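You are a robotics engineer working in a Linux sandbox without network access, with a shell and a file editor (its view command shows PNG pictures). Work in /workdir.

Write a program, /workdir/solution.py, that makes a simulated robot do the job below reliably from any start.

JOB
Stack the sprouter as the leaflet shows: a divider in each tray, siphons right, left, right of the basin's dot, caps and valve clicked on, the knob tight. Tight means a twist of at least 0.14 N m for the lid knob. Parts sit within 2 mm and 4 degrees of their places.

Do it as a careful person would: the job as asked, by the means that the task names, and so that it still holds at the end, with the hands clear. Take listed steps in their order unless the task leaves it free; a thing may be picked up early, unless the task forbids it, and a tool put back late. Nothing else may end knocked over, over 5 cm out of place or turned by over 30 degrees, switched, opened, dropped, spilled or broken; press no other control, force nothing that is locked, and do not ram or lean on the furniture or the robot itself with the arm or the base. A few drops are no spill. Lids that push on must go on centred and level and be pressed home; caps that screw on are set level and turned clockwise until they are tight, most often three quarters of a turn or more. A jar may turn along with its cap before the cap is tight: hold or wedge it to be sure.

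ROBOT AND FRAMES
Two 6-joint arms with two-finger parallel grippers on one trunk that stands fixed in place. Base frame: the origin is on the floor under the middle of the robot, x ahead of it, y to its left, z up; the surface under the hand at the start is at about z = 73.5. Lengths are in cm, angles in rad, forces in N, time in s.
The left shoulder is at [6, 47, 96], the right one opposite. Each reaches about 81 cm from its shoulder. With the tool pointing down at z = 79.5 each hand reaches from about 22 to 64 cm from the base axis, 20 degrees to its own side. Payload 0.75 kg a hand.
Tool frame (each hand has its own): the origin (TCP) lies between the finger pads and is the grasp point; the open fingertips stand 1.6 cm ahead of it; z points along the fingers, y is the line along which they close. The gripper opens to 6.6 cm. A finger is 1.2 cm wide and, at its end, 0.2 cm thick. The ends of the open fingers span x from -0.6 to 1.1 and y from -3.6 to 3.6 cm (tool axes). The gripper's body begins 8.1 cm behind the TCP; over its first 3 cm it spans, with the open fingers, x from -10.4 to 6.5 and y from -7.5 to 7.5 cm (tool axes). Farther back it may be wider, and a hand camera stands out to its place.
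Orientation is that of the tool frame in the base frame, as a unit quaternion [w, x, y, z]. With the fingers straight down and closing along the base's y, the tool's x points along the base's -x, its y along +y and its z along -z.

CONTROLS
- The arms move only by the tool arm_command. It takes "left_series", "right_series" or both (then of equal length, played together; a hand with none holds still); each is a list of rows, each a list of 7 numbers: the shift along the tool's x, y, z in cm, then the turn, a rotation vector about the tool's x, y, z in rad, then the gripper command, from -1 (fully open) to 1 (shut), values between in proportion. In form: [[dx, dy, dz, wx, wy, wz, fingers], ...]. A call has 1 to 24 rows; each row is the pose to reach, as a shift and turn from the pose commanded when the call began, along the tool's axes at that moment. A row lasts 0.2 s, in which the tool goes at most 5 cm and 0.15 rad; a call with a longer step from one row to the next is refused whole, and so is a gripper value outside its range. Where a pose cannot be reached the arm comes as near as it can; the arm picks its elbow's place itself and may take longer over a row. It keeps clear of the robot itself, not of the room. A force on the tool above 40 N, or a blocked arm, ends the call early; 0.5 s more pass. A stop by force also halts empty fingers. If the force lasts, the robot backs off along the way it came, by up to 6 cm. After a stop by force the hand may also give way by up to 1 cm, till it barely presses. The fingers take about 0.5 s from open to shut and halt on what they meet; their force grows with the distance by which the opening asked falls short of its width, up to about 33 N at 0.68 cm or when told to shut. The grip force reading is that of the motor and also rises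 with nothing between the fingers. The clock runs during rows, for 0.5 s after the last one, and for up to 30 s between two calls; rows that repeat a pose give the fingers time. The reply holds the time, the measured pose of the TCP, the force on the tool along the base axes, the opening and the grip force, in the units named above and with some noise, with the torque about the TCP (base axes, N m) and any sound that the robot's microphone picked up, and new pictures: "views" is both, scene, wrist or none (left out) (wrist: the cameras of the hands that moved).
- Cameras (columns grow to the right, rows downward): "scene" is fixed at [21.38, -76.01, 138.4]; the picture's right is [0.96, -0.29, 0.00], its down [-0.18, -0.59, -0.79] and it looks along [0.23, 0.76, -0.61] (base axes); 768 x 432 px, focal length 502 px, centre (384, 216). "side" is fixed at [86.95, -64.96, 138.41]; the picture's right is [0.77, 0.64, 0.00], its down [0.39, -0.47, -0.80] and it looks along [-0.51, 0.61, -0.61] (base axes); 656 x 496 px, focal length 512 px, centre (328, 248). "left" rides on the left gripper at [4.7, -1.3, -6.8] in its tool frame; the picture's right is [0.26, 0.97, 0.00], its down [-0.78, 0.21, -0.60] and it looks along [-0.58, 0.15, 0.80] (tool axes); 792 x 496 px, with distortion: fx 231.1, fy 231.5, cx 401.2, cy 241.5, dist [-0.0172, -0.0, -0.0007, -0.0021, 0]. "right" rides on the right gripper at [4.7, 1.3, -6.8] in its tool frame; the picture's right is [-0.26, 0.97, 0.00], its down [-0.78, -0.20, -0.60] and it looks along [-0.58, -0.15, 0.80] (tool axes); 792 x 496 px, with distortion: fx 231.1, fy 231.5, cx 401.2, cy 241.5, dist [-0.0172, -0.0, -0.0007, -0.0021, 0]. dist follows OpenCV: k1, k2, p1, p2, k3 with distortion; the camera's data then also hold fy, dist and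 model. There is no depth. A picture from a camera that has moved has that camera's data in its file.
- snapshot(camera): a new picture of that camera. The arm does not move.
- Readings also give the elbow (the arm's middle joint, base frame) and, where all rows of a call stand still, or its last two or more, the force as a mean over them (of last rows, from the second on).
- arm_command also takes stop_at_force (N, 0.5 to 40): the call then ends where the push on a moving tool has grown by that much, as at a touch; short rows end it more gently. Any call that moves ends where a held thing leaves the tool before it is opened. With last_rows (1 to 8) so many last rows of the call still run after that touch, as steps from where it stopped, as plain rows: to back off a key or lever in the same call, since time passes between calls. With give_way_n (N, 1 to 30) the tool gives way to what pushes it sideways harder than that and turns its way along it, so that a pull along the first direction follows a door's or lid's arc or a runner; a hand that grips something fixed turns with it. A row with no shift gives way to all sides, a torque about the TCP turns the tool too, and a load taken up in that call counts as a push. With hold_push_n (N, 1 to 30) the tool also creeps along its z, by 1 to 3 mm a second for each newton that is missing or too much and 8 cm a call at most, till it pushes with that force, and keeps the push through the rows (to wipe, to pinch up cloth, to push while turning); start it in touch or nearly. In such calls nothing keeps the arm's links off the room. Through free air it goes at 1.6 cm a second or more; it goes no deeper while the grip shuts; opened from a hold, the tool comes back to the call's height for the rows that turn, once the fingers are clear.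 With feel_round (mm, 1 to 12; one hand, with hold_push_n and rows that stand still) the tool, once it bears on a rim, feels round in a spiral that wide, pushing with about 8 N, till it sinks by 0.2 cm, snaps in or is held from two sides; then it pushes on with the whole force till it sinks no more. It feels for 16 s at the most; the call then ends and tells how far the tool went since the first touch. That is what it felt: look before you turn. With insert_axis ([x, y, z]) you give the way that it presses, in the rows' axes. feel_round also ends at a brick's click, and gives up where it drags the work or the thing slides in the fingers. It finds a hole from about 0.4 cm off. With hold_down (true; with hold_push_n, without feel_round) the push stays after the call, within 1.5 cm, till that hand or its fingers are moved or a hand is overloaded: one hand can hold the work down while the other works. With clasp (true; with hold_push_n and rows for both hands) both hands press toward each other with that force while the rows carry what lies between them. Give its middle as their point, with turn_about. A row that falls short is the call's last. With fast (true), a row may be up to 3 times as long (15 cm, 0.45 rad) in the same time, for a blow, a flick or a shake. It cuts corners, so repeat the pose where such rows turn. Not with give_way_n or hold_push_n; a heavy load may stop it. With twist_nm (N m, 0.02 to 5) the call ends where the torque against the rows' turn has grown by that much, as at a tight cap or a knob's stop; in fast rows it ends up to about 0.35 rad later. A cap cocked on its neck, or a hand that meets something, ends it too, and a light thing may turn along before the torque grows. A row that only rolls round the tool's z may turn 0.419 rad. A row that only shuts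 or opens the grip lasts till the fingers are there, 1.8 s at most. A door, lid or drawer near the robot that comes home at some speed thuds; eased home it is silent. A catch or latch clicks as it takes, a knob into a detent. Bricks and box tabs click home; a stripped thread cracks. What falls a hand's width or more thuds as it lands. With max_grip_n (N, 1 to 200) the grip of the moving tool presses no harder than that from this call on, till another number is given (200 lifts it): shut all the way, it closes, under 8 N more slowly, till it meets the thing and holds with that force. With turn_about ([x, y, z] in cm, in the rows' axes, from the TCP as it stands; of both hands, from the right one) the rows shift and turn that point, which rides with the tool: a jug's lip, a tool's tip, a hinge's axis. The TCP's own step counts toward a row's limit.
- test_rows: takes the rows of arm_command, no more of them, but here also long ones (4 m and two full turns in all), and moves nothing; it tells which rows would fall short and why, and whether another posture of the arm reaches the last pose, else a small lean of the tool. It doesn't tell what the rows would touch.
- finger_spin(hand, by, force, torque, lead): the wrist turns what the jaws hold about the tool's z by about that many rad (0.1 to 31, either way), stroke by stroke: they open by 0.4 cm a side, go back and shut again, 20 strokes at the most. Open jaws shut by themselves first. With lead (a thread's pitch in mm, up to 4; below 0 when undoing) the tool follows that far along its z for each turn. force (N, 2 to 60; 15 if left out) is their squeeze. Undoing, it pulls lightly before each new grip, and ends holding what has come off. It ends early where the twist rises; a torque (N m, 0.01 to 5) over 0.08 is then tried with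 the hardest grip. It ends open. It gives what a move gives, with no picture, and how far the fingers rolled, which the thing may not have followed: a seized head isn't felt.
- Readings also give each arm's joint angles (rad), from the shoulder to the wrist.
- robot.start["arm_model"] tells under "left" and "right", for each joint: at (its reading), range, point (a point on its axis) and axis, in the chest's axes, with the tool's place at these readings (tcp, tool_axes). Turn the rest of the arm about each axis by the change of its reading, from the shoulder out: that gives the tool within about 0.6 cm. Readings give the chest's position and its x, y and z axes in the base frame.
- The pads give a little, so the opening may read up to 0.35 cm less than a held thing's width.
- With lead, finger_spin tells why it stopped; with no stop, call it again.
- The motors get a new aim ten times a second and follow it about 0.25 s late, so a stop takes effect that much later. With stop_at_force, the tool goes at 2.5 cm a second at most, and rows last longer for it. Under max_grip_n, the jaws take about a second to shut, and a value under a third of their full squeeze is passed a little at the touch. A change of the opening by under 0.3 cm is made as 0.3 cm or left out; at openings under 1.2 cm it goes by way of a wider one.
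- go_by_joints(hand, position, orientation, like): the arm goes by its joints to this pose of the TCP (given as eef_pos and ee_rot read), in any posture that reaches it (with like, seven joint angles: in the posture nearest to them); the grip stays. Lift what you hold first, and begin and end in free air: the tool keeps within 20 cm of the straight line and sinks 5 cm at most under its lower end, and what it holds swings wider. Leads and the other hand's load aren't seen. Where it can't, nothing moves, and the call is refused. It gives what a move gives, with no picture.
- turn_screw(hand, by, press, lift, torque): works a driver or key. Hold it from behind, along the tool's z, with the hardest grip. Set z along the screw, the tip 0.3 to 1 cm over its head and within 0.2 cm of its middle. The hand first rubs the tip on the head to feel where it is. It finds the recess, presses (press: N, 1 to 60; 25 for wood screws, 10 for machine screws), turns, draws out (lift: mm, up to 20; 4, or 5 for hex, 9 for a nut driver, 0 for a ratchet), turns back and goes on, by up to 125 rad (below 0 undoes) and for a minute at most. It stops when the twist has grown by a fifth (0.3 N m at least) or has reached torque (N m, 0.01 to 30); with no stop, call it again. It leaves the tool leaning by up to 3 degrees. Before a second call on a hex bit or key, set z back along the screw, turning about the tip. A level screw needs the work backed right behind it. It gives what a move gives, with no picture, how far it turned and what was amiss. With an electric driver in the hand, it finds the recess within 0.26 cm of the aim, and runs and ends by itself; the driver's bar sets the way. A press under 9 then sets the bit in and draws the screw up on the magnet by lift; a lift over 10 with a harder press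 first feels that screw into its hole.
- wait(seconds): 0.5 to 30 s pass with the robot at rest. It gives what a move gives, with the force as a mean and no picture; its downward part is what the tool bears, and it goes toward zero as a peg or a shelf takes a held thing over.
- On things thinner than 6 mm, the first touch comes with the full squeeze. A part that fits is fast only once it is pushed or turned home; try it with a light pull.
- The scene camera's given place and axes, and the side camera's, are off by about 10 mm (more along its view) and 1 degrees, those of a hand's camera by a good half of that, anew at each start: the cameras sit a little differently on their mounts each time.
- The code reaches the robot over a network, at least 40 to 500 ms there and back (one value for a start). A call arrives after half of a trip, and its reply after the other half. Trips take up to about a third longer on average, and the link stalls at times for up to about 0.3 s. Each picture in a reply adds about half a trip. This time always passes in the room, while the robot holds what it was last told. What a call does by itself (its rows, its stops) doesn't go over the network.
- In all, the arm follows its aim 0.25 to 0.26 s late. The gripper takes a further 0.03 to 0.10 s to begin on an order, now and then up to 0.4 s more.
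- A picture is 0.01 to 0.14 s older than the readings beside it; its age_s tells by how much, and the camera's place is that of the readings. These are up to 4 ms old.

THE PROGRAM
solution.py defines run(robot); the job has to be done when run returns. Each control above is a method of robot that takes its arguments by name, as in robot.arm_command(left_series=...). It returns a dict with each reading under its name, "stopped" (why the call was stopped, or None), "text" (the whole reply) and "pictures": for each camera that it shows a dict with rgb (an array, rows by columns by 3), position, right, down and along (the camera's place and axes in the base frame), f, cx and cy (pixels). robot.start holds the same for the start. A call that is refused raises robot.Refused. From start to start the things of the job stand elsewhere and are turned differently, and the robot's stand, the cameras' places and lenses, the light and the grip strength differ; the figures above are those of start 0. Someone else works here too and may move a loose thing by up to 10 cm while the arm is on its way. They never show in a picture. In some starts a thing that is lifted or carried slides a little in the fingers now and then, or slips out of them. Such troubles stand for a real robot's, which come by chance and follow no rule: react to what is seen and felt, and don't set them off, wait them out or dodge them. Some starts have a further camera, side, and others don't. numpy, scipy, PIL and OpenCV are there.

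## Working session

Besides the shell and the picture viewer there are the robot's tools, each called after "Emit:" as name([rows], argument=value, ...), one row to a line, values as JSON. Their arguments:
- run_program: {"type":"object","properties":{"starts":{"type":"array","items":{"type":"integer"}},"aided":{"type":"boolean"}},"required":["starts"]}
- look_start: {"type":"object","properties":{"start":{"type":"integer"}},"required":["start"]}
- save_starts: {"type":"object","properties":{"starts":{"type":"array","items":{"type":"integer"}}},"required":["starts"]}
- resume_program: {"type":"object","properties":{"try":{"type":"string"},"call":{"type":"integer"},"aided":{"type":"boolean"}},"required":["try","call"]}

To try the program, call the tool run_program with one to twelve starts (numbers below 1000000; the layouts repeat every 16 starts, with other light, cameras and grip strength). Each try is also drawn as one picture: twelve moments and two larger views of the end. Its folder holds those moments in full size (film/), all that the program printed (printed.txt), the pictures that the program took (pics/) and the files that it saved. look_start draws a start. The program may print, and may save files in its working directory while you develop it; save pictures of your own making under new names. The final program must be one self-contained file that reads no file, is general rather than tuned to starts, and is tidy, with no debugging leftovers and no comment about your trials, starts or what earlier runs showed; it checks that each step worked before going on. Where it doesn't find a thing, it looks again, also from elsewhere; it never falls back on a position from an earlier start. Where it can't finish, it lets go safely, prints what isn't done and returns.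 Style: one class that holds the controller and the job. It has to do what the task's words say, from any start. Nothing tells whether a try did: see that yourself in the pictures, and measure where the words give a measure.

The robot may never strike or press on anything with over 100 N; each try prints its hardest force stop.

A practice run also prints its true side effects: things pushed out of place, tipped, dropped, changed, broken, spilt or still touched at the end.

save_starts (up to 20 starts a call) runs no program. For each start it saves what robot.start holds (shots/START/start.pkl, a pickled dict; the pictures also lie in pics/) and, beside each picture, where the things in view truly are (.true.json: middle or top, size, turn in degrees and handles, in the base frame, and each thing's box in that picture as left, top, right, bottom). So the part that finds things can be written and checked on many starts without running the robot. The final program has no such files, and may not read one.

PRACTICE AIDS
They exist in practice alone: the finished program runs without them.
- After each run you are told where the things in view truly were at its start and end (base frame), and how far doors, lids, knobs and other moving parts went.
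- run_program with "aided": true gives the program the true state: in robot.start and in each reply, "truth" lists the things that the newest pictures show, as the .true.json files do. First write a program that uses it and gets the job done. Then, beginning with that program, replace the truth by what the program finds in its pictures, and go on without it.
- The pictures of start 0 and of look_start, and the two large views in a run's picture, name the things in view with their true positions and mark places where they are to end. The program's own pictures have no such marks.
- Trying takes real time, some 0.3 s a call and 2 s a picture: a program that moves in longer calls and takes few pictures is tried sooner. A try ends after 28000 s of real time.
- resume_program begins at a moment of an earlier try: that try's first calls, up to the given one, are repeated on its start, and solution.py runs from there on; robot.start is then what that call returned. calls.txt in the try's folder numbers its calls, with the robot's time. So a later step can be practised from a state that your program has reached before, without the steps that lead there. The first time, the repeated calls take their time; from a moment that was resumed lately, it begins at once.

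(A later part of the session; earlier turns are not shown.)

```bash
cd /workdir; ls; wc -l src/*.py exp/*.py dev/*.py | tail -60; cat src/a_head.py src/b_shapes.py
```

```text
__pycache__
dev
exp
pics
runs
shots
show_true.py
solution.py
src
start0
v
   158 src/a_head.py
   164 src/b_shapes.py
   200 src/c_see.py
   161 src/d_find.py
   147 src/e_move.py
   113 src/f_plan.py
    56 src/g_start.py
    60 exp/e1.py
    10 exp/e2.py
    21 exp/e3.py
    16 exp/e4.py
    62 exp/x.py
    42 dev/base0.py
    50 dev/base1.py
    80 dev/geo.py
    40 dev/harness.py
    20 dev/mont.py
     5 dev/mv.py
    59 dev/off.py
    17 dev/sv.py
    29 dev/t1.py
    10 dev/t10.py
    20 dev/t11.py
    23 dev/t12.py
    15 dev/t13.py
    14 dev/t14.py
    16 dev/t15.py
    11 dev/t16.py
    11 dev/t17.py
    11 dev/t18.py
     8 dev/t19.py
    55 dev/t2.py
    18 dev/t20.py
     9 dev/t21.py
    15 dev/t22.py
     6 dev/t23.py
    11 dev/t24.py
    22 dev/t3.py
    33 dev/t4.py
     7 dev/t5.py
    68 dev/t6.py
    12 dev/t7.py
    26 dev/t8.py
     9 dev/t9.py
    20 dev/zoom.py
  1960 total
"""Stacks the tiered sprouter with two arms, guided by the hand cameras."""
from functools import lru_cache
from itertools import product

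import cv2
import numpy as np
from scipy.optimize import least_squares
from scipy.spatial.transform import Rotation

DEG = np.pi / 180
HANDS = ('left', 'right')
SIDE = {'left': 1, 'right': -1}
UP = np.array([0., 0., 1.])
inv = np.linalg.inv
norm = np.linalg.norm


class Record:
    """A bundle of named values."""

    def __init__(self, **values):
        vars(self).update(values)


def rot(vector):
    return cv2.Rodrigues(np.array(vector, float))[0]


def turn_of(matrix):
    return cv2.Rodrigues(matrix[:3, :3])[0][:, 0]


def frame(place=(0, 0, 0), axes=None):
    pose = np.eye(4)
    pose[:3, 3] = place
    if axes is not None:
        pose[:3, :3] = axes
    return pose


def spun(angle, axis=2):
    """The pose that is turned about one of the axes."""
    c, s = np.cos(angle), np.sin(angle)
    a, b = (axis + 1) % 3, (axis + 2) % 3
    pose = np.eye(4)
    pose[a, a], pose[a, b], pose[b, a], pose[b, b] = c, -s, s, c
    return pose


def pose_of(step):
    return frame(step[:3], rot(step[3:]))


def step_of(pose):
    return np.r_[pose[:3, 3], turn_of(pose)]


def carried(pose, points):
    return np.asarray(points) @ pose[:3, :3].T + pose[:3, 3]


def raised(pose, height):
    return frame((0, 0, height)) @ pose


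def unit(vectors):
    return vectors / np.maximum(norm(vectors, axis=-1, keepdims=True), 1e-9)


def heading(vector):
    return np.arctan2(vector[1], vector[0])


def tilt_of(pose):
    return np.arccos(np.clip(pose[2, 2], -1, 1))


def along(place, axis):
    """The pose of a round part with this axis; where it lies, its x points up."""
    side = unit(np.cross(axis, UP)) if abs(axis[2]) < .9 else unit(np.cross(axis, [1, 0, 0]))
    return frame(place, np.array([np.cross(side, axis), side, axis]).T)


# The arm: joint axes, link offsets (cm), the joints' working ranges and what weighs on the links (link, cm, kg).
SHOULDER = {hand: np.array([6., 47. * SIDE[hand], 96.]) for hand in HANDS}
AXES = (2, 1, 1, 2, 1, 2)
LINKS = ((0, 0, 0), (0, 0, 0), (5.955, 0, 30), (0, 0, 20), (0, 0, 10), (0, 0, 19.98))
WORKING = np.array([[-2, 2], [-1.6, 1.17], [.45, 2.9], [-1.8, 1.8], [.25, 2.1], [-2.95, 2.95]])
MASSES = ((1, (2, 0, 20), .8), (2, (0, 0, 10), .32), (3, (0, 0, 5), .41), (4, (0, 0, 4), .11),
          (5, (-1.5, 0, -11.5), .6))
DOWN = np.diag([-1., 1., -1., 1.])


def link_poses(hand, joints):
    """The poses of the six links; the last one is the tool's."""
    pose, poses = frame(SHOULDER[hand]), []
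    for angle, axis, offset in zip(joints, AXES, LINKS):
        link = spun(angle, axis)
        link[:3, 3] = offset
        pose = pose @ link
        poses.append(pose)
    return poses


def tool_pose(hand, joints):
    return link_poses(hand, joints)[-1]


def joints_for(hand, pose):
    """The joint angles with the elbow up, or None where the pose is too far."""
    wrist = pose[:3, 3] - LINKS[5][2] * pose[:3, 2] - SHOULDER[hand]
    upper, offset = np.hypot(LINKS[2][0], LINKS[2][2]), np.arctan2(LINKS[2][0], LINKS[2][2])
    fore = LINKS[3][2] + LINKS[4][2]
    cosine = (wrist @ wrist - upper ** 2 - fore ** 2) / (2 * upper * fore)
    if abs(cosine) > 1:
        return None
    bend = np.arccos(cosine)
    waist, elbow = heading(wrist), bend + offset
    shoulder = (np.arctan2(norm(wrist[:2]), wrist[2]) - offset
                - np.arctan2(fore * np.sin(bend), upper + fore * np.cos(bend)))
    rest = (spun(waist) @ spun(shoulder + elbow, 1))[:3, :3].T @ pose[:3, :3]
    return np.array([waist, shoulder, elbow, np.arctan2(rest[1, 2], rest[0, 2]),
                     np.arccos(np.clip(rest[2, 2], -1, 1)), np.arctan2(rest[2, 1], -rest[2, 0])])


def jacobian(hand, joints, point):
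    """How a point of the tool (base frame) moves with each joint: 3 x 6, cm per rad."""
    return np.array([np.cross(link[:3, axis], point - link[:3, 3])
                     for link, axis in zip(link_poses(hand, joints), AXES)]).T


def weight_torques(hand, joints):
    links, torques = link_poses(hand, joints), np.zeros(6)
    axes = np.array([link[:3, axis] for link, axis in zip(links, AXES)])
    origins = np.array([link[:3, 3] for link in links])
    for index, centre, mass in MASSES:
        arms = carried(links[index], centre) - origins
        torques[:index + 1] += .0981 * mass * (axes[:, 1] * arms[:, 0] - axes[:, 0] * arms[:, 1])[:index + 1]
    return torques


def lag_of(hand, joints, ways):
    """How far the joints come to rest from their aims, by weight and friction, after moving these ways."""
    torques = weight_torques(hand, joints)
    return (torques * [0, 2.8, 2.55, 10, 9, 0] - ways * (2.7 + abs(torques) * [0, 1.55, 1.2, 0, 0, 0])) / 1000


def strain_of(joints):
    """How awkward a posture is; infinite where the arm can't work in it."""
    if joints is None:
        return np.inf
    room = np.minimum(joints - WORKING[:, 0], WORKING[:, 1] - joints)
    return np.inf if room.min() < 0 else (np.maximum(1 - room / .4, 0) ** 2).sum() + .1 * joints[3] ** 2


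def leaning(place, yaw=0., lean=0., towards=0.):
    """A tool pose that points down, turned by yaw, with the fingers leaning out towards a heading."""
    return frame(place) @ spun(towards) @ spun(-lean, 1) @ spun(yaw - towards) @ DOWN


def square(half, z, corner=.6):
    """The outline of a square with rounded corners."""
    angles = (np.arange(4)[:, None] + np.linspace(0, 1, 5)).ravel() * np.pi / 2
    middles = np.repeat([[1, 1], [-1, 1], [-1, -1], [1, -1]], 5, axis=0) * (half - corner)
    return np.c_[middles + corner * np.c_[np.cos(angles), np.sin(angles)], np.full(20, z)]


def rings(*profile):
    """Points of a round body, from pairs of radius and height."""
    angles = np.arange(32) * np.pi / 16
    return np.vstack([np.c_[r * np.cos(angles), r * np.sin(angles), np.full(32, z)] for r, z in profile])


def block(xs, ys, zs):
    return np.stack(np.meshgrid(xs, ys, zs, indexing='ij'), -1).reshape(-1, 3).astype(float)


def box(outer, inner, height, floor):
    """The solids of an open square box: four walls and a floor, each as a middle and half sizes."""
    middle, half = (outer + inner) / 2, (outer - inner) / 2
    return [(s * middle, 0, 0, half, outer, height / 2) for s in (1, -1)] + [
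        (0, s * middle, 0, outer, half, height / 2) for s in (1, -1)] + [
        (0, 0, (floor - height) / 2, outer, outer, floor / 2)]


# The parts, each about its middle. An edge is the outline of a convex set of points, with the
# sign of the step in the part's colour from outside to inside.
SIPHON = 3.
KINDS = {
    'basin': Record(colour='green', size=(12.6, 12.6, 4.), solids=box(6.3, 5.5, 4., .5),
                    edges=[(np.vstack([square(6.35, 1.72, .93), square(6.15, 2., .73)]), 1),
                           (square(5.49, 1.9, .2), -1)]),
    'tray': Record(colour='white', size=(11.6, 11.6, 3.6),
                   solids=box(5.8, 5.5, 3.6, .7) + [(SIPHON, 0, -.4, .4, .4, .7), (0, 5.3, 0, .5, .2, 1.3),
                                                    (0, -5.3, 0, .5, .2, 1.3)],
                   edges=[(square(5.85, 1.75), 1), (square(5.5, 1.75, .3), -1)]),
    'tank': Record(colour='blue', size=(11.6, 11.6, 4.6), solids=box(5.8, 5.5, 4.6, .7),
                   edges=[(np.vstack([square(5.83, 2.25), square(5.83, -1.9)]), 1), (square(5.45, 2.25, .3), -1)]),
    'lid': Record(colour='green', size=(11.6, 11.6, 3.3), solids=[(0, 0, -1.25, 5.8, 5.8, .4), (0, 0, .4, 1, 1, 1.25)],
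                  edges=[(square(5.8, -.85), 1)]),
    'divider': Record(colour='green', size=(.3, 10.9, 2.2), solids=[(0, 0, 0, .15, 5.45, 1.1)],
                      edges=[(block([-.17, .17], [-5.45, 5.45], [-1.1, 1.1]), 1)]),
    'cap': Record(colour='red', size=(1.6, 1.6, 2.), solids=[(0, 0, 0, .75, .75, 1)],
                  edges=[(rings((.8, -1.), (.8, .9), (.7, 1.)), 1)]),
    'valve': Record(colour='yellow', size=(2., 2., 2.8), solids=[(0, 0, 0, .95, .95, 1.4)],
                    edges=[(rings((1., -1.4), (1., 1.25), (.87, 1.4)), 1)]),
    'knob': Record(colour='white', size=(3.2, 3.2, 2.8), solids=[(0, 0, 0, 1.5, 1.5, 1.4)],
                   edges=[(rings((1.57, 1.15), (1.4, 1.4)), 1)]),
}

SURE = .25
HOLE = .25
ROUND = ('cap', 'valve', 'knob')

# How strongly a pixel shows a colour, and whether it has that colour at all.
STRENGTH = {
    'green': lambda r, g, b: 2 * g - r - b,
    'blue': lambda r, g, b: 2 * b - r - g,
    'red': lambda r, g, b: r - g,
    'yellow': lambda r, g, b: .5 * (r + g) - 1.55 * b,
    'white': lambda r, g, b: np.minimum(np.minimum(r, g), b),
    'light': lambda r, g, b: .3 * r + .6 * g + .1 * b,
    'black': lambda r, g, b: -2.5 * np.minimum((r + g + b) / 3, 130),
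}
HAS_COLOUR = {
    'green': lambda r, g, b: g > 1.2 * np.maximum(r, b) + 3,
    'blue': lambda r, g, b: (b > 1.4 * g) & (b > r + 15),
    'red': lambda r, g, b: r > 1.9 * g + 15,
    'yellow': lambda r, g, b: (g > 2.1 * b + 8) & (r > g) & (r < 1.7 * g),
    'white': lambda r, g, b: (abs(b - r) < .11 * g) & (abs(2 * g - r - b) < .14 * g) & (g > 70),
    'wood': lambda r, g, b: (r > 1.05 * g) & (r < 1.6 * g) & (b < .88 * g) & (b > .48 * g) & (g > 35),
    'board': lambda r, g, b: (b - r > .11 * g) & (r > .6 * g) & (b > g) & (b < 1.35 * g) & (g > 35),
}

# A finger in the tool frame, y counted from its pad: sections of z, x from, x to, y from, y to.
FINGER = ((1.6, -.05, .95, 0, .2), (-2, -1.3, 1.95, .1, 1.7), (-4, -2, 2.55, .2, 2.8), (-6, -2.4, 3.5, .3, 3),
          (-7, -2.4, 1, .3, 7))
# Its sharp edges, as a start, an end and a direction away from the finger.
FINGER_EDGES = (((.945, .2, 1.58), (1.566, 1.457, -1.42), (0, 1, 0)),
                ((-.035, 0, 1.58), (-1.8, .48, -3.42), (-1, 0, 0)),
                ((.1, 0, 1.58), (.8, 0, 1.58), (0, 0, 1)))
TIP = .45
FULL_OPENING = 6.6
# The plan of the table: cell size, and the x and y of each cell.
CELL = .4
PLAN = np.stack(np.meshgrid(np.arange(16, 78, CELL), np.arange(-70, 74, CELL), indexing='ij'), -1)


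def usual_mount(hand):
    """Where a hand's camera sits in its tool frame, before the fingers tell better."""
    s = SIDE[hand]
    axes = np.array([[.256 * s, .967, 0], [-.775, .205 * s, -.597], [-.577, .153 * s, .802]]).T
    return frame((4.76, -1.27 * s, -6.76), Rotation.from_matrix(axes).as_matrix())


def pixels(lens, points):
    """Where points in a camera's frame show in its picture."""
    fx, fy, cx, cy, k1, k2, p1, p2, k3 = lens
    depth = np.maximum(points[..., 2], .2)
    x, y = np.clip(points[..., 0] / depth, -30, 30), np.clip(points[..., 1] / depth, -30, 30)
    r = np.minimum(x * x + y * y, 6)
    gain = 1 + r * (k1 + r * (k2 + r * k3))
    return np.stack([(x * gain + 2 * p1 * x * y + p2 * (r + 2 * x * x)) * fx + cx,
                     (y * gain + 2 * p2 * x * y + p1 * (r + 2 * y * y)) * fy + cy], -1)


def sampled(image, places, border=cv2.BORDER_REPLICATE):
    places = np.asarray(places, np.float32)
    values = cv2.remap(image, places if places.ndim == 3 else places[None], None, cv2.INTER_LINEAR,
                       borderMode=border)
    return values if places.ndim == 3 else values[0]


def outline(points, count):
    """Samples the outline of a convex set (camera frame): places, and directions along it."""
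    flat = (points[:, :2] / np.maximum(points[:, 2:], .2) * 1000).astype(np.float32)
    order = cv2.convexHull(flat, returnPoints=False)[:, 0]
    loop = points[np.r_[order, order[0]]]
    sides = np.diff(loop, axis=0)
    lengths = norm(sides, axis=1)
    ends = np.cumsum(lengths)
    along = (np.arange(count) + .5) / count * ends[-1]
    index = np.searchsorted(ends, along)
    directions = unit(sides)[index]
    return loop[index + 1] - directions * (ends[index] - along)[:, None], directions


def corners(kind):
    return block(*np.outer(KINDS[kind].size, [-.5, .5]))


@lru_cache(None)
def hand_points(opening):
    """Points on the fingers, the gripper's body and the cameras, in the tool frame."""
    table = np.array(FINGER)[::-1]
    points = [block([-2.4, 1], np.linspace(-7.5, 7.5, 7), [-7.5]), block([4, 6.5], [-3, -1, 1, 3], [-6.5, -9]),
              block([-10.4, -8, -5], [-2, 0, 2], [-9.4]), block([-4, 0, 4], [-4, 0, 4], [-13, -18, -23])]
    for z in np.r_[1.6:-1.5:-.4, -2:-6.1:-.8]:
        back, front, inner, outer = (np.interp(z, table[:, 0], column) for column in table.T[1:])
        section = block(np.linspace(back, front, 4), np.linspace(inner, outer, 2 + (z < -1)) + opening / 2, [z])
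        points += [section, section * [1, -1, 1]]
    return np.vstack(points)


def gap_between(points, parts):
    """The least distance from the points to the solids of the parts."""
    gap = 5.
    for part in parts:
        local = carried(inv(part.pose), points)
        local = local[(abs(local) < np.array(KINDS[part.kind].size) / 2 + gap).all(1)]
        if len(local):
            solids = np.array(KINDS[part.kind].solids)[:, None]
            beyond = abs(local - solids[..., :3]) - solids[..., 3:]
            gap = min(gap, (norm(np.maximum(beyond, 0), axis=2) + np.minimum(beyond.max(2), 0)).min())
    return gap


# Where a hand looks from to survey its side: x, y outwards and lean in degrees.
SURVEY = ((31, 42, 0), (36, 42, 15), (43, 42, 28), (43, 16, 28), (36, 16, 15), (31, 16, 0))
# Where its camera stands round the basin, where in the picture it has the basin, and the wrist's roll.
CIRCLE = ((-8, 10, 22, 0, 0), (-14, 6, 18, 0, -1.4), (-10, 30, 30, -.6, -2.4), (-16, 18, 16, .5, -.7),
          (-20, 10, 30, -.5, 1), (0, 14, 20, 0, 1.6), (4, 26, 24, .6, 2.6))
```

```bash
cd /workdir; cat src/c_see.py src/d_find.py
```

```text
class Mishap(Exception):
    """A step did not go as planned."""


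class Sprouter:
    def __init__(self, robot):
        self.robot = robot
        self.random = np.random.default_rng(0)
        self.mount = {hand: usual_mount(hand) for hand in HANDS}
        self.errors = {hand: np.zeros(24) for hand in HANDS}
        self.gains = {hand: np.ones(3) for hand in HANDS}
        self.grip = {hand: -1. for hand in HANDS}
        self.extra_lag = {hand: np.zeros(6) for hand in HANDS}
        self.held = {hand: None for hand in HANDS}
        self.read, self.aim, self.latest = {}, {}, {}
        self.parts, self.stack = [], []
        self.table = 73.5
        self.top = np.ones(PLAN.shape[:2], np.float32)
        self.ground, self.foreign = 0 * self.top, 0 * self.top
        self.note(robot.start)

    # ---- Pictures ----

    def true_pose(self, hand, read, errors=None, joints=None, torques=None):
        """Where the tool really is when it is read at a pose: stand, joint offsets, sag and hand."""
        stand, offsets, sag, wrist = (self.errors[hand] if errors is None else errors).reshape(4, 6)
        joints = joints_for(hand, read) if joints is None else joints
        torques = weight_torques(hand, joints) if torques is None else torques
        pose = tool_pose(hand, joints + offsets + sag * torques) @ pose_of(wrist)
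        return frame(SHOULDER[hand]) @ pose_of(stand) @ frame(-SHOULDER[hand]) @ pose

    def make_view(self, hand, picture, read, opening):
        lens = (picture['f'], picture.get('fy', picture['f']), picture['cx'], picture['cy'],
                *picture.get('dist', [0] * 5))
        view = Record(hand=hand, rgb=picture['rgb'], lens=lens, read=read, opening=opening, load=self.load(hand),
                      sighting=None)
        self.place_view(view)
        self.latest[hand] = view
        return view

    def load(self, hand):
        """The corners of what a hand holds, in the tool frame."""
        part = self.held[hand]
        return part and carried(part.in_hand, corners(part.kind))

    def place_view(self, view):
        """Sets a view's camera pose, and the mask of what the fingers leave clear."""
        view.tool = self.true_pose(view.hand, view.read)
        view.camera = view.tool @ self.mount[view.hand]
        view.layers = {}
        view.clear = np.zeros(view.rgb.shape[:2], np.uint8)
        view.clear[2:-2, 2:-2] = 1
        sections = [block(s[1:3], np.add(s[3:], view.opening / 2), s[:1]) for s in FINGER]
        for side in (1, -1):
            for near, far in zip(sections, sections[1:]):
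                self.cover(view, carried(view.tool, np.vstack([near, far]) * [1, side, 1]))
        if view.load is not None:
            self.cover(view, carried(view.tool, view.load))

    @staticmethod
    def cover(view, points, margin=3):
        """Marks the outline of these points as hiding what lies behind."""
        places = pixels(view.lens, carried(inv(view.camera), points))
        hull = cv2.convexHull(places.round().astype(np.int32))
        cv2.fillConvexPoly(view.clear, hull, 0)
        cv2.polylines(view.clear, [hull], True, 0, 2 * margin)

    def layer(self, view, colour, mask=False):
        if (colour, mask) not in view.layers:
            image = cv2.GaussianBlur(view.rgb.astype(np.float32), (0, 0), .9 if mask else .6)
            planes = [plane * np.float32(gain) for plane, gain in zip(cv2.split(image), self.gains[view.hand])]
            view.layers[colour, mask] = (HAS_COLOUR if mask else STRENGTH)[colour](*planes).astype(np.float32)
        return view.layers[colour, mask]

    def balance(self, hand, views):
        """Sets a camera's colour gains from the brightest white that it sees."""
        colours = np.vstack([cv2.blur(view.rgb, (3, 3))[view.clear > 0][::5] for view in views])
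        colours = colours[colours.max(1) < 250]
        self.gains[hand] = 220 / np.median(colours[colours.min(1) >= np.percentile(colours.min(1), 95)], axis=0)

    # ---- Fitting edges ----

    def probes(self, view, colour, points, directions, signs, pivot, span):
        """Looks across edges (camera frame; outside lies to their left) for steps in a colour.

        Gives the steps' heights at half pixels, and how far each edge shifts with a step of the pivot.
        """
        places = pixels(view.lens, points)
        along = unit(pixels(view.lens, points + .01 * directions) - places)
        outward = np.c_[along[:, 1], -along[:, 0]]
        line = places[:, None] + outward[:, None] * np.arange(-span - 1.5, span + 1.6, .5)[:, None]
        values = sampled(self.layer(view, colour), line) * signs[:, None]
        light = sampled(self.layer(view, 'light'), line)
        clear = sampled(view.clear, line, cv2.BORDER_CONSTANT)
        broad = np.maximum(values[:, :-6] - values[:, 6:], 0)
        sharp = np.maximum(values[:, 2:-4] - values[:, 4:-2], 0) + abs(light[:, 2:-4] - light[:, 4:-2])
        steps = np.sqrt(broad * sharp) * clear[:, :-6] * clear[:, 6:]
        pull = np.c_[outward, -(outward * points[:, :2]).sum(1) / points[:, 2]] * view.lens[0] / points[:, 2:]
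        pull = pull @ pivot[:3, :3]
        shifts = np.c_[pull, np.cross(carried(inv(pivot), points), pull)]
        seen = (clear[:, 2 * span + 3] > 0) & (points[:, 2] > 1.5)
        return steps[seen], shifts[seen]

    def best_step(self, steps, shifts, spread):
        """Searches the range of spread for the step that puts the most edges on steps in colour."""
        middle = steps.shape[1] // 2
        merit = np.pad(steps ** 2 / (steps ** 2 + 150) * (1 + steps / 150), ((0, 0), (1, 1))).astype(np.float32)
        starts = np.arange(len(steps)) * merit.shape[1]
        mean, root = np.zeros(6), np.diag(spread)
        for _ in range(5):
            blur = max(1., .6 * np.median(norm(shifts @ root, axis=1)))
            table = cv2.GaussianBlur(merit, (6 * int(blur) + 1, 1), blur, borderType=cv2.BORDER_CONSTANT) * blur
            tries = mean + self.random.normal(size=(1200, 6)) @ root.T
            index = np.clip((2 * tries @ shifts.T + middle + 1.5).astype(int), 0, merit.shape[1] - 1)
            scores = table.ravel()[index + starts].mean(1) * np.exp(-.01 * ((tries / spread) ** 2).sum(1))
            best = tries[np.argsort(-scores)[:30]]
            mean, root = best.mean(0), np.linalg.cholesky(1.3 * np.cov(best.T) + np.diag((.02 * spread) ** 2))
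        return mean

    @staticmethod
    def settle_step(steps, shifts, spread, moved):
        """Least squares on the nearest steps in colour. Gives the step, its covariance and each edge's merit."""
        middle, rows = steps.shape[1] // 2, np.arange(len(steps))
        offsets = (np.arange(steps.shape[1]) - middle) / 2
        peaks = np.zeros_like(steps)
        peaks[:, 1:-1] = steps[:, 1:-1] * ((steps[:, 1:-1] >= steps[:, :-2]) & (steps[:, 1:-1] > steps[:, 2:]))
        index = np.clip((peaks / (1 + (offsets / 2) ** 2)).argmax(1), 1, steps.shape[1] - 2)
        before, height, after = steps[rows, index - 1], peaks[rows, index], steps[rows, index + 1]
        misses = offsets[index] + np.clip((after - before) / (4 * (2 * height - before - after) + 1e-6), -.3, .3)
        strength = height ** 2 / (height ** 2 + 100)
        step = np.zeros(6)
        for scale in (1.5, 1, .6, .5, .5):
            merit = strength / (1 + ((misses - shifts @ step) / scale) ** 2)
            weights = merit * min(1, 40 / len(steps)) / .3 ** 2
            information = shifts.T @ (shifts * weights[:, None]) + np.diag(spread ** -2.)
            step = np.linalg.solve(information, shifts.T @ (weights * misses) - moved / spread ** 2)
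        return step, inv(information), merit

    def align(self, pose, views, colour, edges_in, spread, axes=None, search=True):
        """Moves a pose, within spread along the axes, till its edges lie on those in the pictures."""
        spread, moved = np.array(spread, float), np.zeros(6)
        axes = np.eye(3) if axes is None else axes
        found = Record(pose=pose, support=0., seen=0., covariance=np.diag(spread ** 2), merit=0.)
        for scope in (1, .3, 0, 0, 0) if search else (0, 0, 0):
            pivot = frame(pose[:3, 3], axes)
            near = min(norm(view.camera[:3, 3] - pose[:3, 3]) for view in views)
            span = int(np.clip(scope * 3 * views[0].lens[0] * (spread[:3].max() + 4 * spread[3:].max()) / near, 4, 60))
            edges = [edges_in(view, inv(view.camera) @ pose) for view in views]
            probes = [self.probes(view, colour, *edge, inv(view.camera) @ pivot, span)
                      for view, edge in zip(views, edges)]
            steps, shifts = (np.vstack(column) for column in zip(*probes))
            if len(steps) < 8:
                return found
            if scope:
                thin = slice(None, None, 1 + len(steps) // 250)
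                step = self.best_step(steps[thin], shifts[thin], spread * scope)
            else:
                step, covariance, merit = self.settle_step(steps, shifts, spread, moved)
            pose, moved = pivot @ pose_of(step) @ inv(pivot) @ pose, moved + step
        return Record(pose=pose, support=merit.mean(), merit=merit.sum(), covariance=covariance,
                      seen=len(steps) / len(edges[0][0]))

    def fit(self, kind, pose, views, spread, **options):
        """Fits a part's edges to the views."""
        shape = KINDS[kind]
        count = 80 if shape.size[1] > 5 else 40

        def edges_in(_, relative):
            loops = [outline(carried(relative, points), count) for points, _ in shape.edges]
            signs = np.repeat([sign for _, sign in shape.edges], count)
            return (*(np.vstack(column) for column in zip(*loops)), signs)

        return self.align(pose, views, shape.colour, edges_in, spread, **options)

    def find_mount(self, hand, views):
        """Finds the camera's place on the hand from the edges of the open fingers."""
        blend = np.percentile([view.rgb for view in views], 75, axis=0, method='nearest')
        view = Record(hand=hand, rgb=blend, lens=views[0].lens, camera=np.eye(4), layers={},
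                      clear=np.ones(blend.shape[:2], np.uint8))
        points, directions, outward = [], [], []
        for side in (1, -1):
            for start, end, away in np.array(FINGER_EDGES) * [1, side, 1]:
                along = np.linspace(.05, .95, 8 + int(6 * norm(end - start)))[:, None]
                points.append(start + along * (end - start) + [0, side * views[0].opening / 2, 0])
                directions.append(unit(end - start) + 0 * along)
                outward.append(away + 0 * along)
        points, directions, outward = np.vstack(points), np.vstack(directions), np.vstack(outward)

        def edges_in(_, relative):
            places, along, away = carried(relative, points), directions @ relative[:3, :3].T, outward @ relative[:3, :3].T
            return places, along * np.sign((np.cross(away, along) * places).sum(1))[:, None], np.ones(len(places))

        spread = [.35, .35, .8, .007, .007, .007]
        fits = [self.align(frame((0, 0, depth)) @ inv(usual_mount(hand)), [view], 'black', edges_in, spread)
                for depth in (-1, 0, 1)]
        best = max(fits, key=lambda found: found.merit)
        self.mount[hand] = inv(best.pose)
        return best.support

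    # ---- Finding things ----

    def plan_of(self, views, colour, height):
        """For each cell of the table's plan: the share of the views with the colour there, and how well it is seen."""
        votes, total = np.zeros((2, *PLAN.shape[:2]), np.float32)
        cells = np.dstack([PLAN, np.full(PLAN.shape[:2], height)]).astype(np.float32)
        for view in views:
            points = carried(inv(view.camera).astype(np.float32), cells)
            places = pixels(view.lens, points)
            steepness = np.maximum(view.camera[2, 3] - height, 0) / norm(points, axis=2)
            weight = sampled(view.clear, places, cv2.BORDER_CONSTANT) * (points[..., 2] > 3) * steepness ** 4
            votes += weight * sampled(self.layer(view, colour, True), places)
            total += weight
        return votes / (total + 1e-4), total / (total + .02)

    def map_ground(self, views):
        """Maps the table top and the boards on it."""
        def patches(mask, reach, area):
            count, labels = cv2.connectedComponents(cv2.dilate(mask, np.ones((reach, reach))))
            cells = (cv2.findNonZero(mask * (labels == label)) for label in range(1, count))
            return [patch for patch in cells if len(patch) * CELL ** 2 > area]

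        wood, board = (np.uint8(self.plan_of(views, colour, self.table + height)[0] > least)
                       for colour, height, least in (('wood', 0, .85), ('board', 1, .6)))
        self.top, self.ground = np.zeros((2, *wood.shape), np.float32)
        cv2.fillConvexPoly(self.top, cv2.convexHull(np.vstack(patches(cv2.erode(wood, np.ones((5, 5))), 1, 200))), 1)
        self.top = cv2.dilate(self.top, np.ones((5, 5)))
        for cells in patches(cv2.morphologyEx(board * np.uint8(self.top), cv2.MORPH_OPEN, np.ones((2, 2))), 19, 40):
            cv2.fillConvexPoly(self.ground, cv2.boxPoints(cv2.minAreaRect(cells)).round().astype(np.int32), 1)
        self.foreign = self.top * (wood == 0) * (self.ground == 0)

    def map_obstacles(self):
        """Raises the ground over what stands on the table and is no part."""
        for part in self.parts:
            self.foreign[norm(PLAN - part.pose[:2, 3], axis=2) < .75 * norm(KINDS[part.kind].size)] = 0
        self.foreign = cv2.morphologyEx(np.uint8(self.foreign), cv2.MORPH_OPEN, np.ones((7, 7)))
        self.ground += self.foreign * (1 + 2 * CELL * cv2.distanceTransform(self.foreign, cv2.DIST_L2, 3))

    def hints(self, kind, views, height, count):
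        """Level poses at which the plan of the table looks most like a part of this kind."""
        shape = KINDS[kind]
        share, seen = self.plan_of(views, shape.colour, height)
        evidence = (2 * share - 1) * seen
        half, large = np.maximum(np.array(shape.size[:2]) / 2, .45), shape.size[1] > 5
        yaws = np.arange(0, 90 if half[0] == half[1] else 180, 8 if large else 180) * DEG
        offsets = np.arange(-24, 25) * CELL
        grid = block(offsets, offsets, [0]).reshape(49, 49, 3)
        scores = []
        for yaw in yaws:
            beyond = (abs(carried(spun(-yaw), grid)[..., :2]) - half).max(2)
            inner, outer = 1. * (beyond < 0), 1. * ((beyond > .3) & (beyond < 1.5))
            kernel = (inner / inner.sum() - outer / outer.sum()) / 2
            scores.append(cv2.filter2D(evidence, -1, kernel.astype(np.float32), borderType=cv2.BORDER_CONSTANT))
        best, turn = np.max(scores, axis=0), np.argmax(scores, axis=0)
        best *= cv2.dilate(self.top, np.ones((7, 7))) * (self.ground < 4)
        poses = []
        while len(poses) < count and best.max() > .15:
            cell = np.unravel_index(best.argmax(), best.shape)
            poses.append(frame((*PLAN[cell], height)) @ spun(yaws[turn[cell]]))
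            local = (PLAN - PLAN[cell]) @ poses[-1][:2, :2]
            best[(abs(local) < half + .8).all(2)] = 0
        return poses

    @staticmethod
    def views_on(place, views, count):
        """The views that show a place best."""
        def worth(view):
            point = carried(inv(view.camera), [place])
            clear = sampled(view.clear, pixels(view.lens, point), cv2.BORDER_CONSTANT)[0] * (point[0, 2] > 3)
            return (clear + .01) * (view.camera[2, 3] - place[2]) / norm(point) ** 2

        return sorted(views, key=worth, reverse=True)[:count]

    def shown(self, view, colour, points, mask=False):
        """A colour's values at the points that a view shows."""
        points = carried(inv(view.camera), points)
        places = pixels(view.lens, points)
        clear = (sampled(view.clear, places, cv2.BORDER_CONSTANT) > 0) & (points[:, 2] > 1.5)
        return sampled(self.layer(view, colour, mask), places)[clear]

    def rate(self, kind, pose, views, spread, **options):
        """Fits a part, and scores the fit by its edges and its colour."""
        found = self.fit(kind, pose, views, spread, **options)
        body = block(*np.outer(KINDS[kind].size, [-.28, 0, .28])) * [1, 1, kind != 'lid'] - [0, 0, kind == 'lid']
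        colour = np.hstack([self.shown(view, KINDS[kind].colour, carried(found.pose, body), True) for view in views])
        found.score = found.support * np.sqrt(colour.sum() / (len(colour) + 1)) * min(1, found.seen / .3)
        return found

    def examine(self, kind, hint, views):
        """The best fit near a hint, of the ways in which such a part can rest."""
        size, place = KINDS[kind].size, hint[:3, 3]
        floor = np.r_[place[:2], self.ground_under(place[None])[0]]
        views = self.views_on(place, views, 4)
        if kind not in ROUND:
            start = frame(floor + size[2] / 2 * UP, hint[:3, :3])
            tilts = (.01,) if kind == 'divider' else (.01, .1)
            fits = [self.rate(kind, start, views, [.7, .7, .15 + 3 * tilt, tilt, tilt, .08]) for tilt in tilts]
        else:
            starts = [along(floor + size[2] / 2 * UP, UP)] + [
                along(floor + size[0] / 2 * UP, spun(yaw * DEG)[:3, 0]) for yaw in range(0, 180, 45)]
            fits = [self.rate(kind, start, views, [.5, .5, .3, .02, .02, .25]) for start in starts]
        best = max(fits, key=lambda found: found.score)
        return self.rate(kind, best.pose, views, [.2, .2, .2, .03, .03, .03])

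    @staticmethod
    def overlaps(kind, pose, parts):
        """Whether, seen from above, a part at this pose would take the room of one of these."""
        inner = carried(pose, block(*np.outer(KINDS[kind].size, [-.3, 0, .3]))) * [1, 1, 0]
        return any(np.all(abs(carried(inv(part.pose), inner + part.pose[2, 3] * UP))
                          < np.array(KINDS[part.kind].size) / 2 + .1, axis=1).any() for part in parts)

    def find(self, kind, views, count, known):
        """Up to count parts of a kind that the views show, beside the known parts."""
        height = self.table + (1.3 if kind == 'lid' else .8 + KINDS[kind].size[2] / 2)
        hints = [hint for hint in self.hints(kind, views, height, count + 12) if not self.overlaps(kind, hint, known)]
        fits, parts = [self.examine(kind, hint, views) for hint in hints[:count + 4]], []
        for found in sorted(fits, key=lambda found: -found.score):
            if found.score > SURE and len(parts) < count and not self.overlaps(kind, found.pose, known + parts):
                parts.append(Record(kind=kind, pose=found.pose, score=found.score))
        self.last_fits = fits
        return parts

    def sight(self, view, pose, spread):
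        """Measures the basin in one view alone, for the calibration."""
        found = self.fit('basin', pose, [view], spread)
        view.sighting = None
        if found.support > .55 and found.seen > .55:
            covariance = found.covariance + np.diag([.04] * 3 + [.002] * 3) ** 2
            joints = joints_for(view.hand, view.read)
            view.sighting = Record(relative=inv(view.camera) @ found.pose, support=found.support, joints=joints,
                                   torques=weight_torques(view.hand, joints),
                                   weights=np.linalg.cholesky(inv(covariance)).T)
        return view.sighting

    def adjust_arms(self, views, basin):
        """Finds the arms' errors with which all sightings show one level basin, and gives its pose."""
        usual = np.tile([.4, .4, .4, .008, .008, .008] + [.035] * 6 + [1e-5, .002, .004, .02, .015, .02]
                        + [.08, .08, .08, .003, .003, .003], 2)
        sighted = [view for view in views if view.sighting]

        def basin_at(x):
            return frame(x[48:51]) @ basin @ spun(x[51])

        def misses(x):
            errors, pose, rows = dict(zip(HANDS, x[:48].reshape(2, 24))), basin_at(x), []
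            for view in sighted:
                seen = view.sighting
                tool = self.true_pose(view.hand, view.read, errors[view.hand], seen.joints, seen.torques)
                shown = tool @ self.mount[view.hand] @ seen.relative
                miss = seen.weights @ np.r_[shown[:3, 3] - pose[:3, 3], turn_of(shown[:3, :3] @ pose[:3, :3].T)]
                rows.append(miss / (1 + miss @ miss / 12) ** .35)
            return np.r_[np.ravel(rows), x[:48] / usual]

        start = np.r_[self.errors['left'], self.errors['right'], np.zeros(4)]
        result = least_squares(misses, start, x_scale=np.r_[usual, 1, 1, 1, .05], max_nfev=15, ftol=1e-4)
        self.errors = dict(zip(HANDS, result.x[:48].reshape(2, 24)))
        for view in views:
            self.place_view(view)
        self.last_misses = norm(result.fun[:-48].reshape(-1, 6), axis=1)
        return basin_at(result.x)
```

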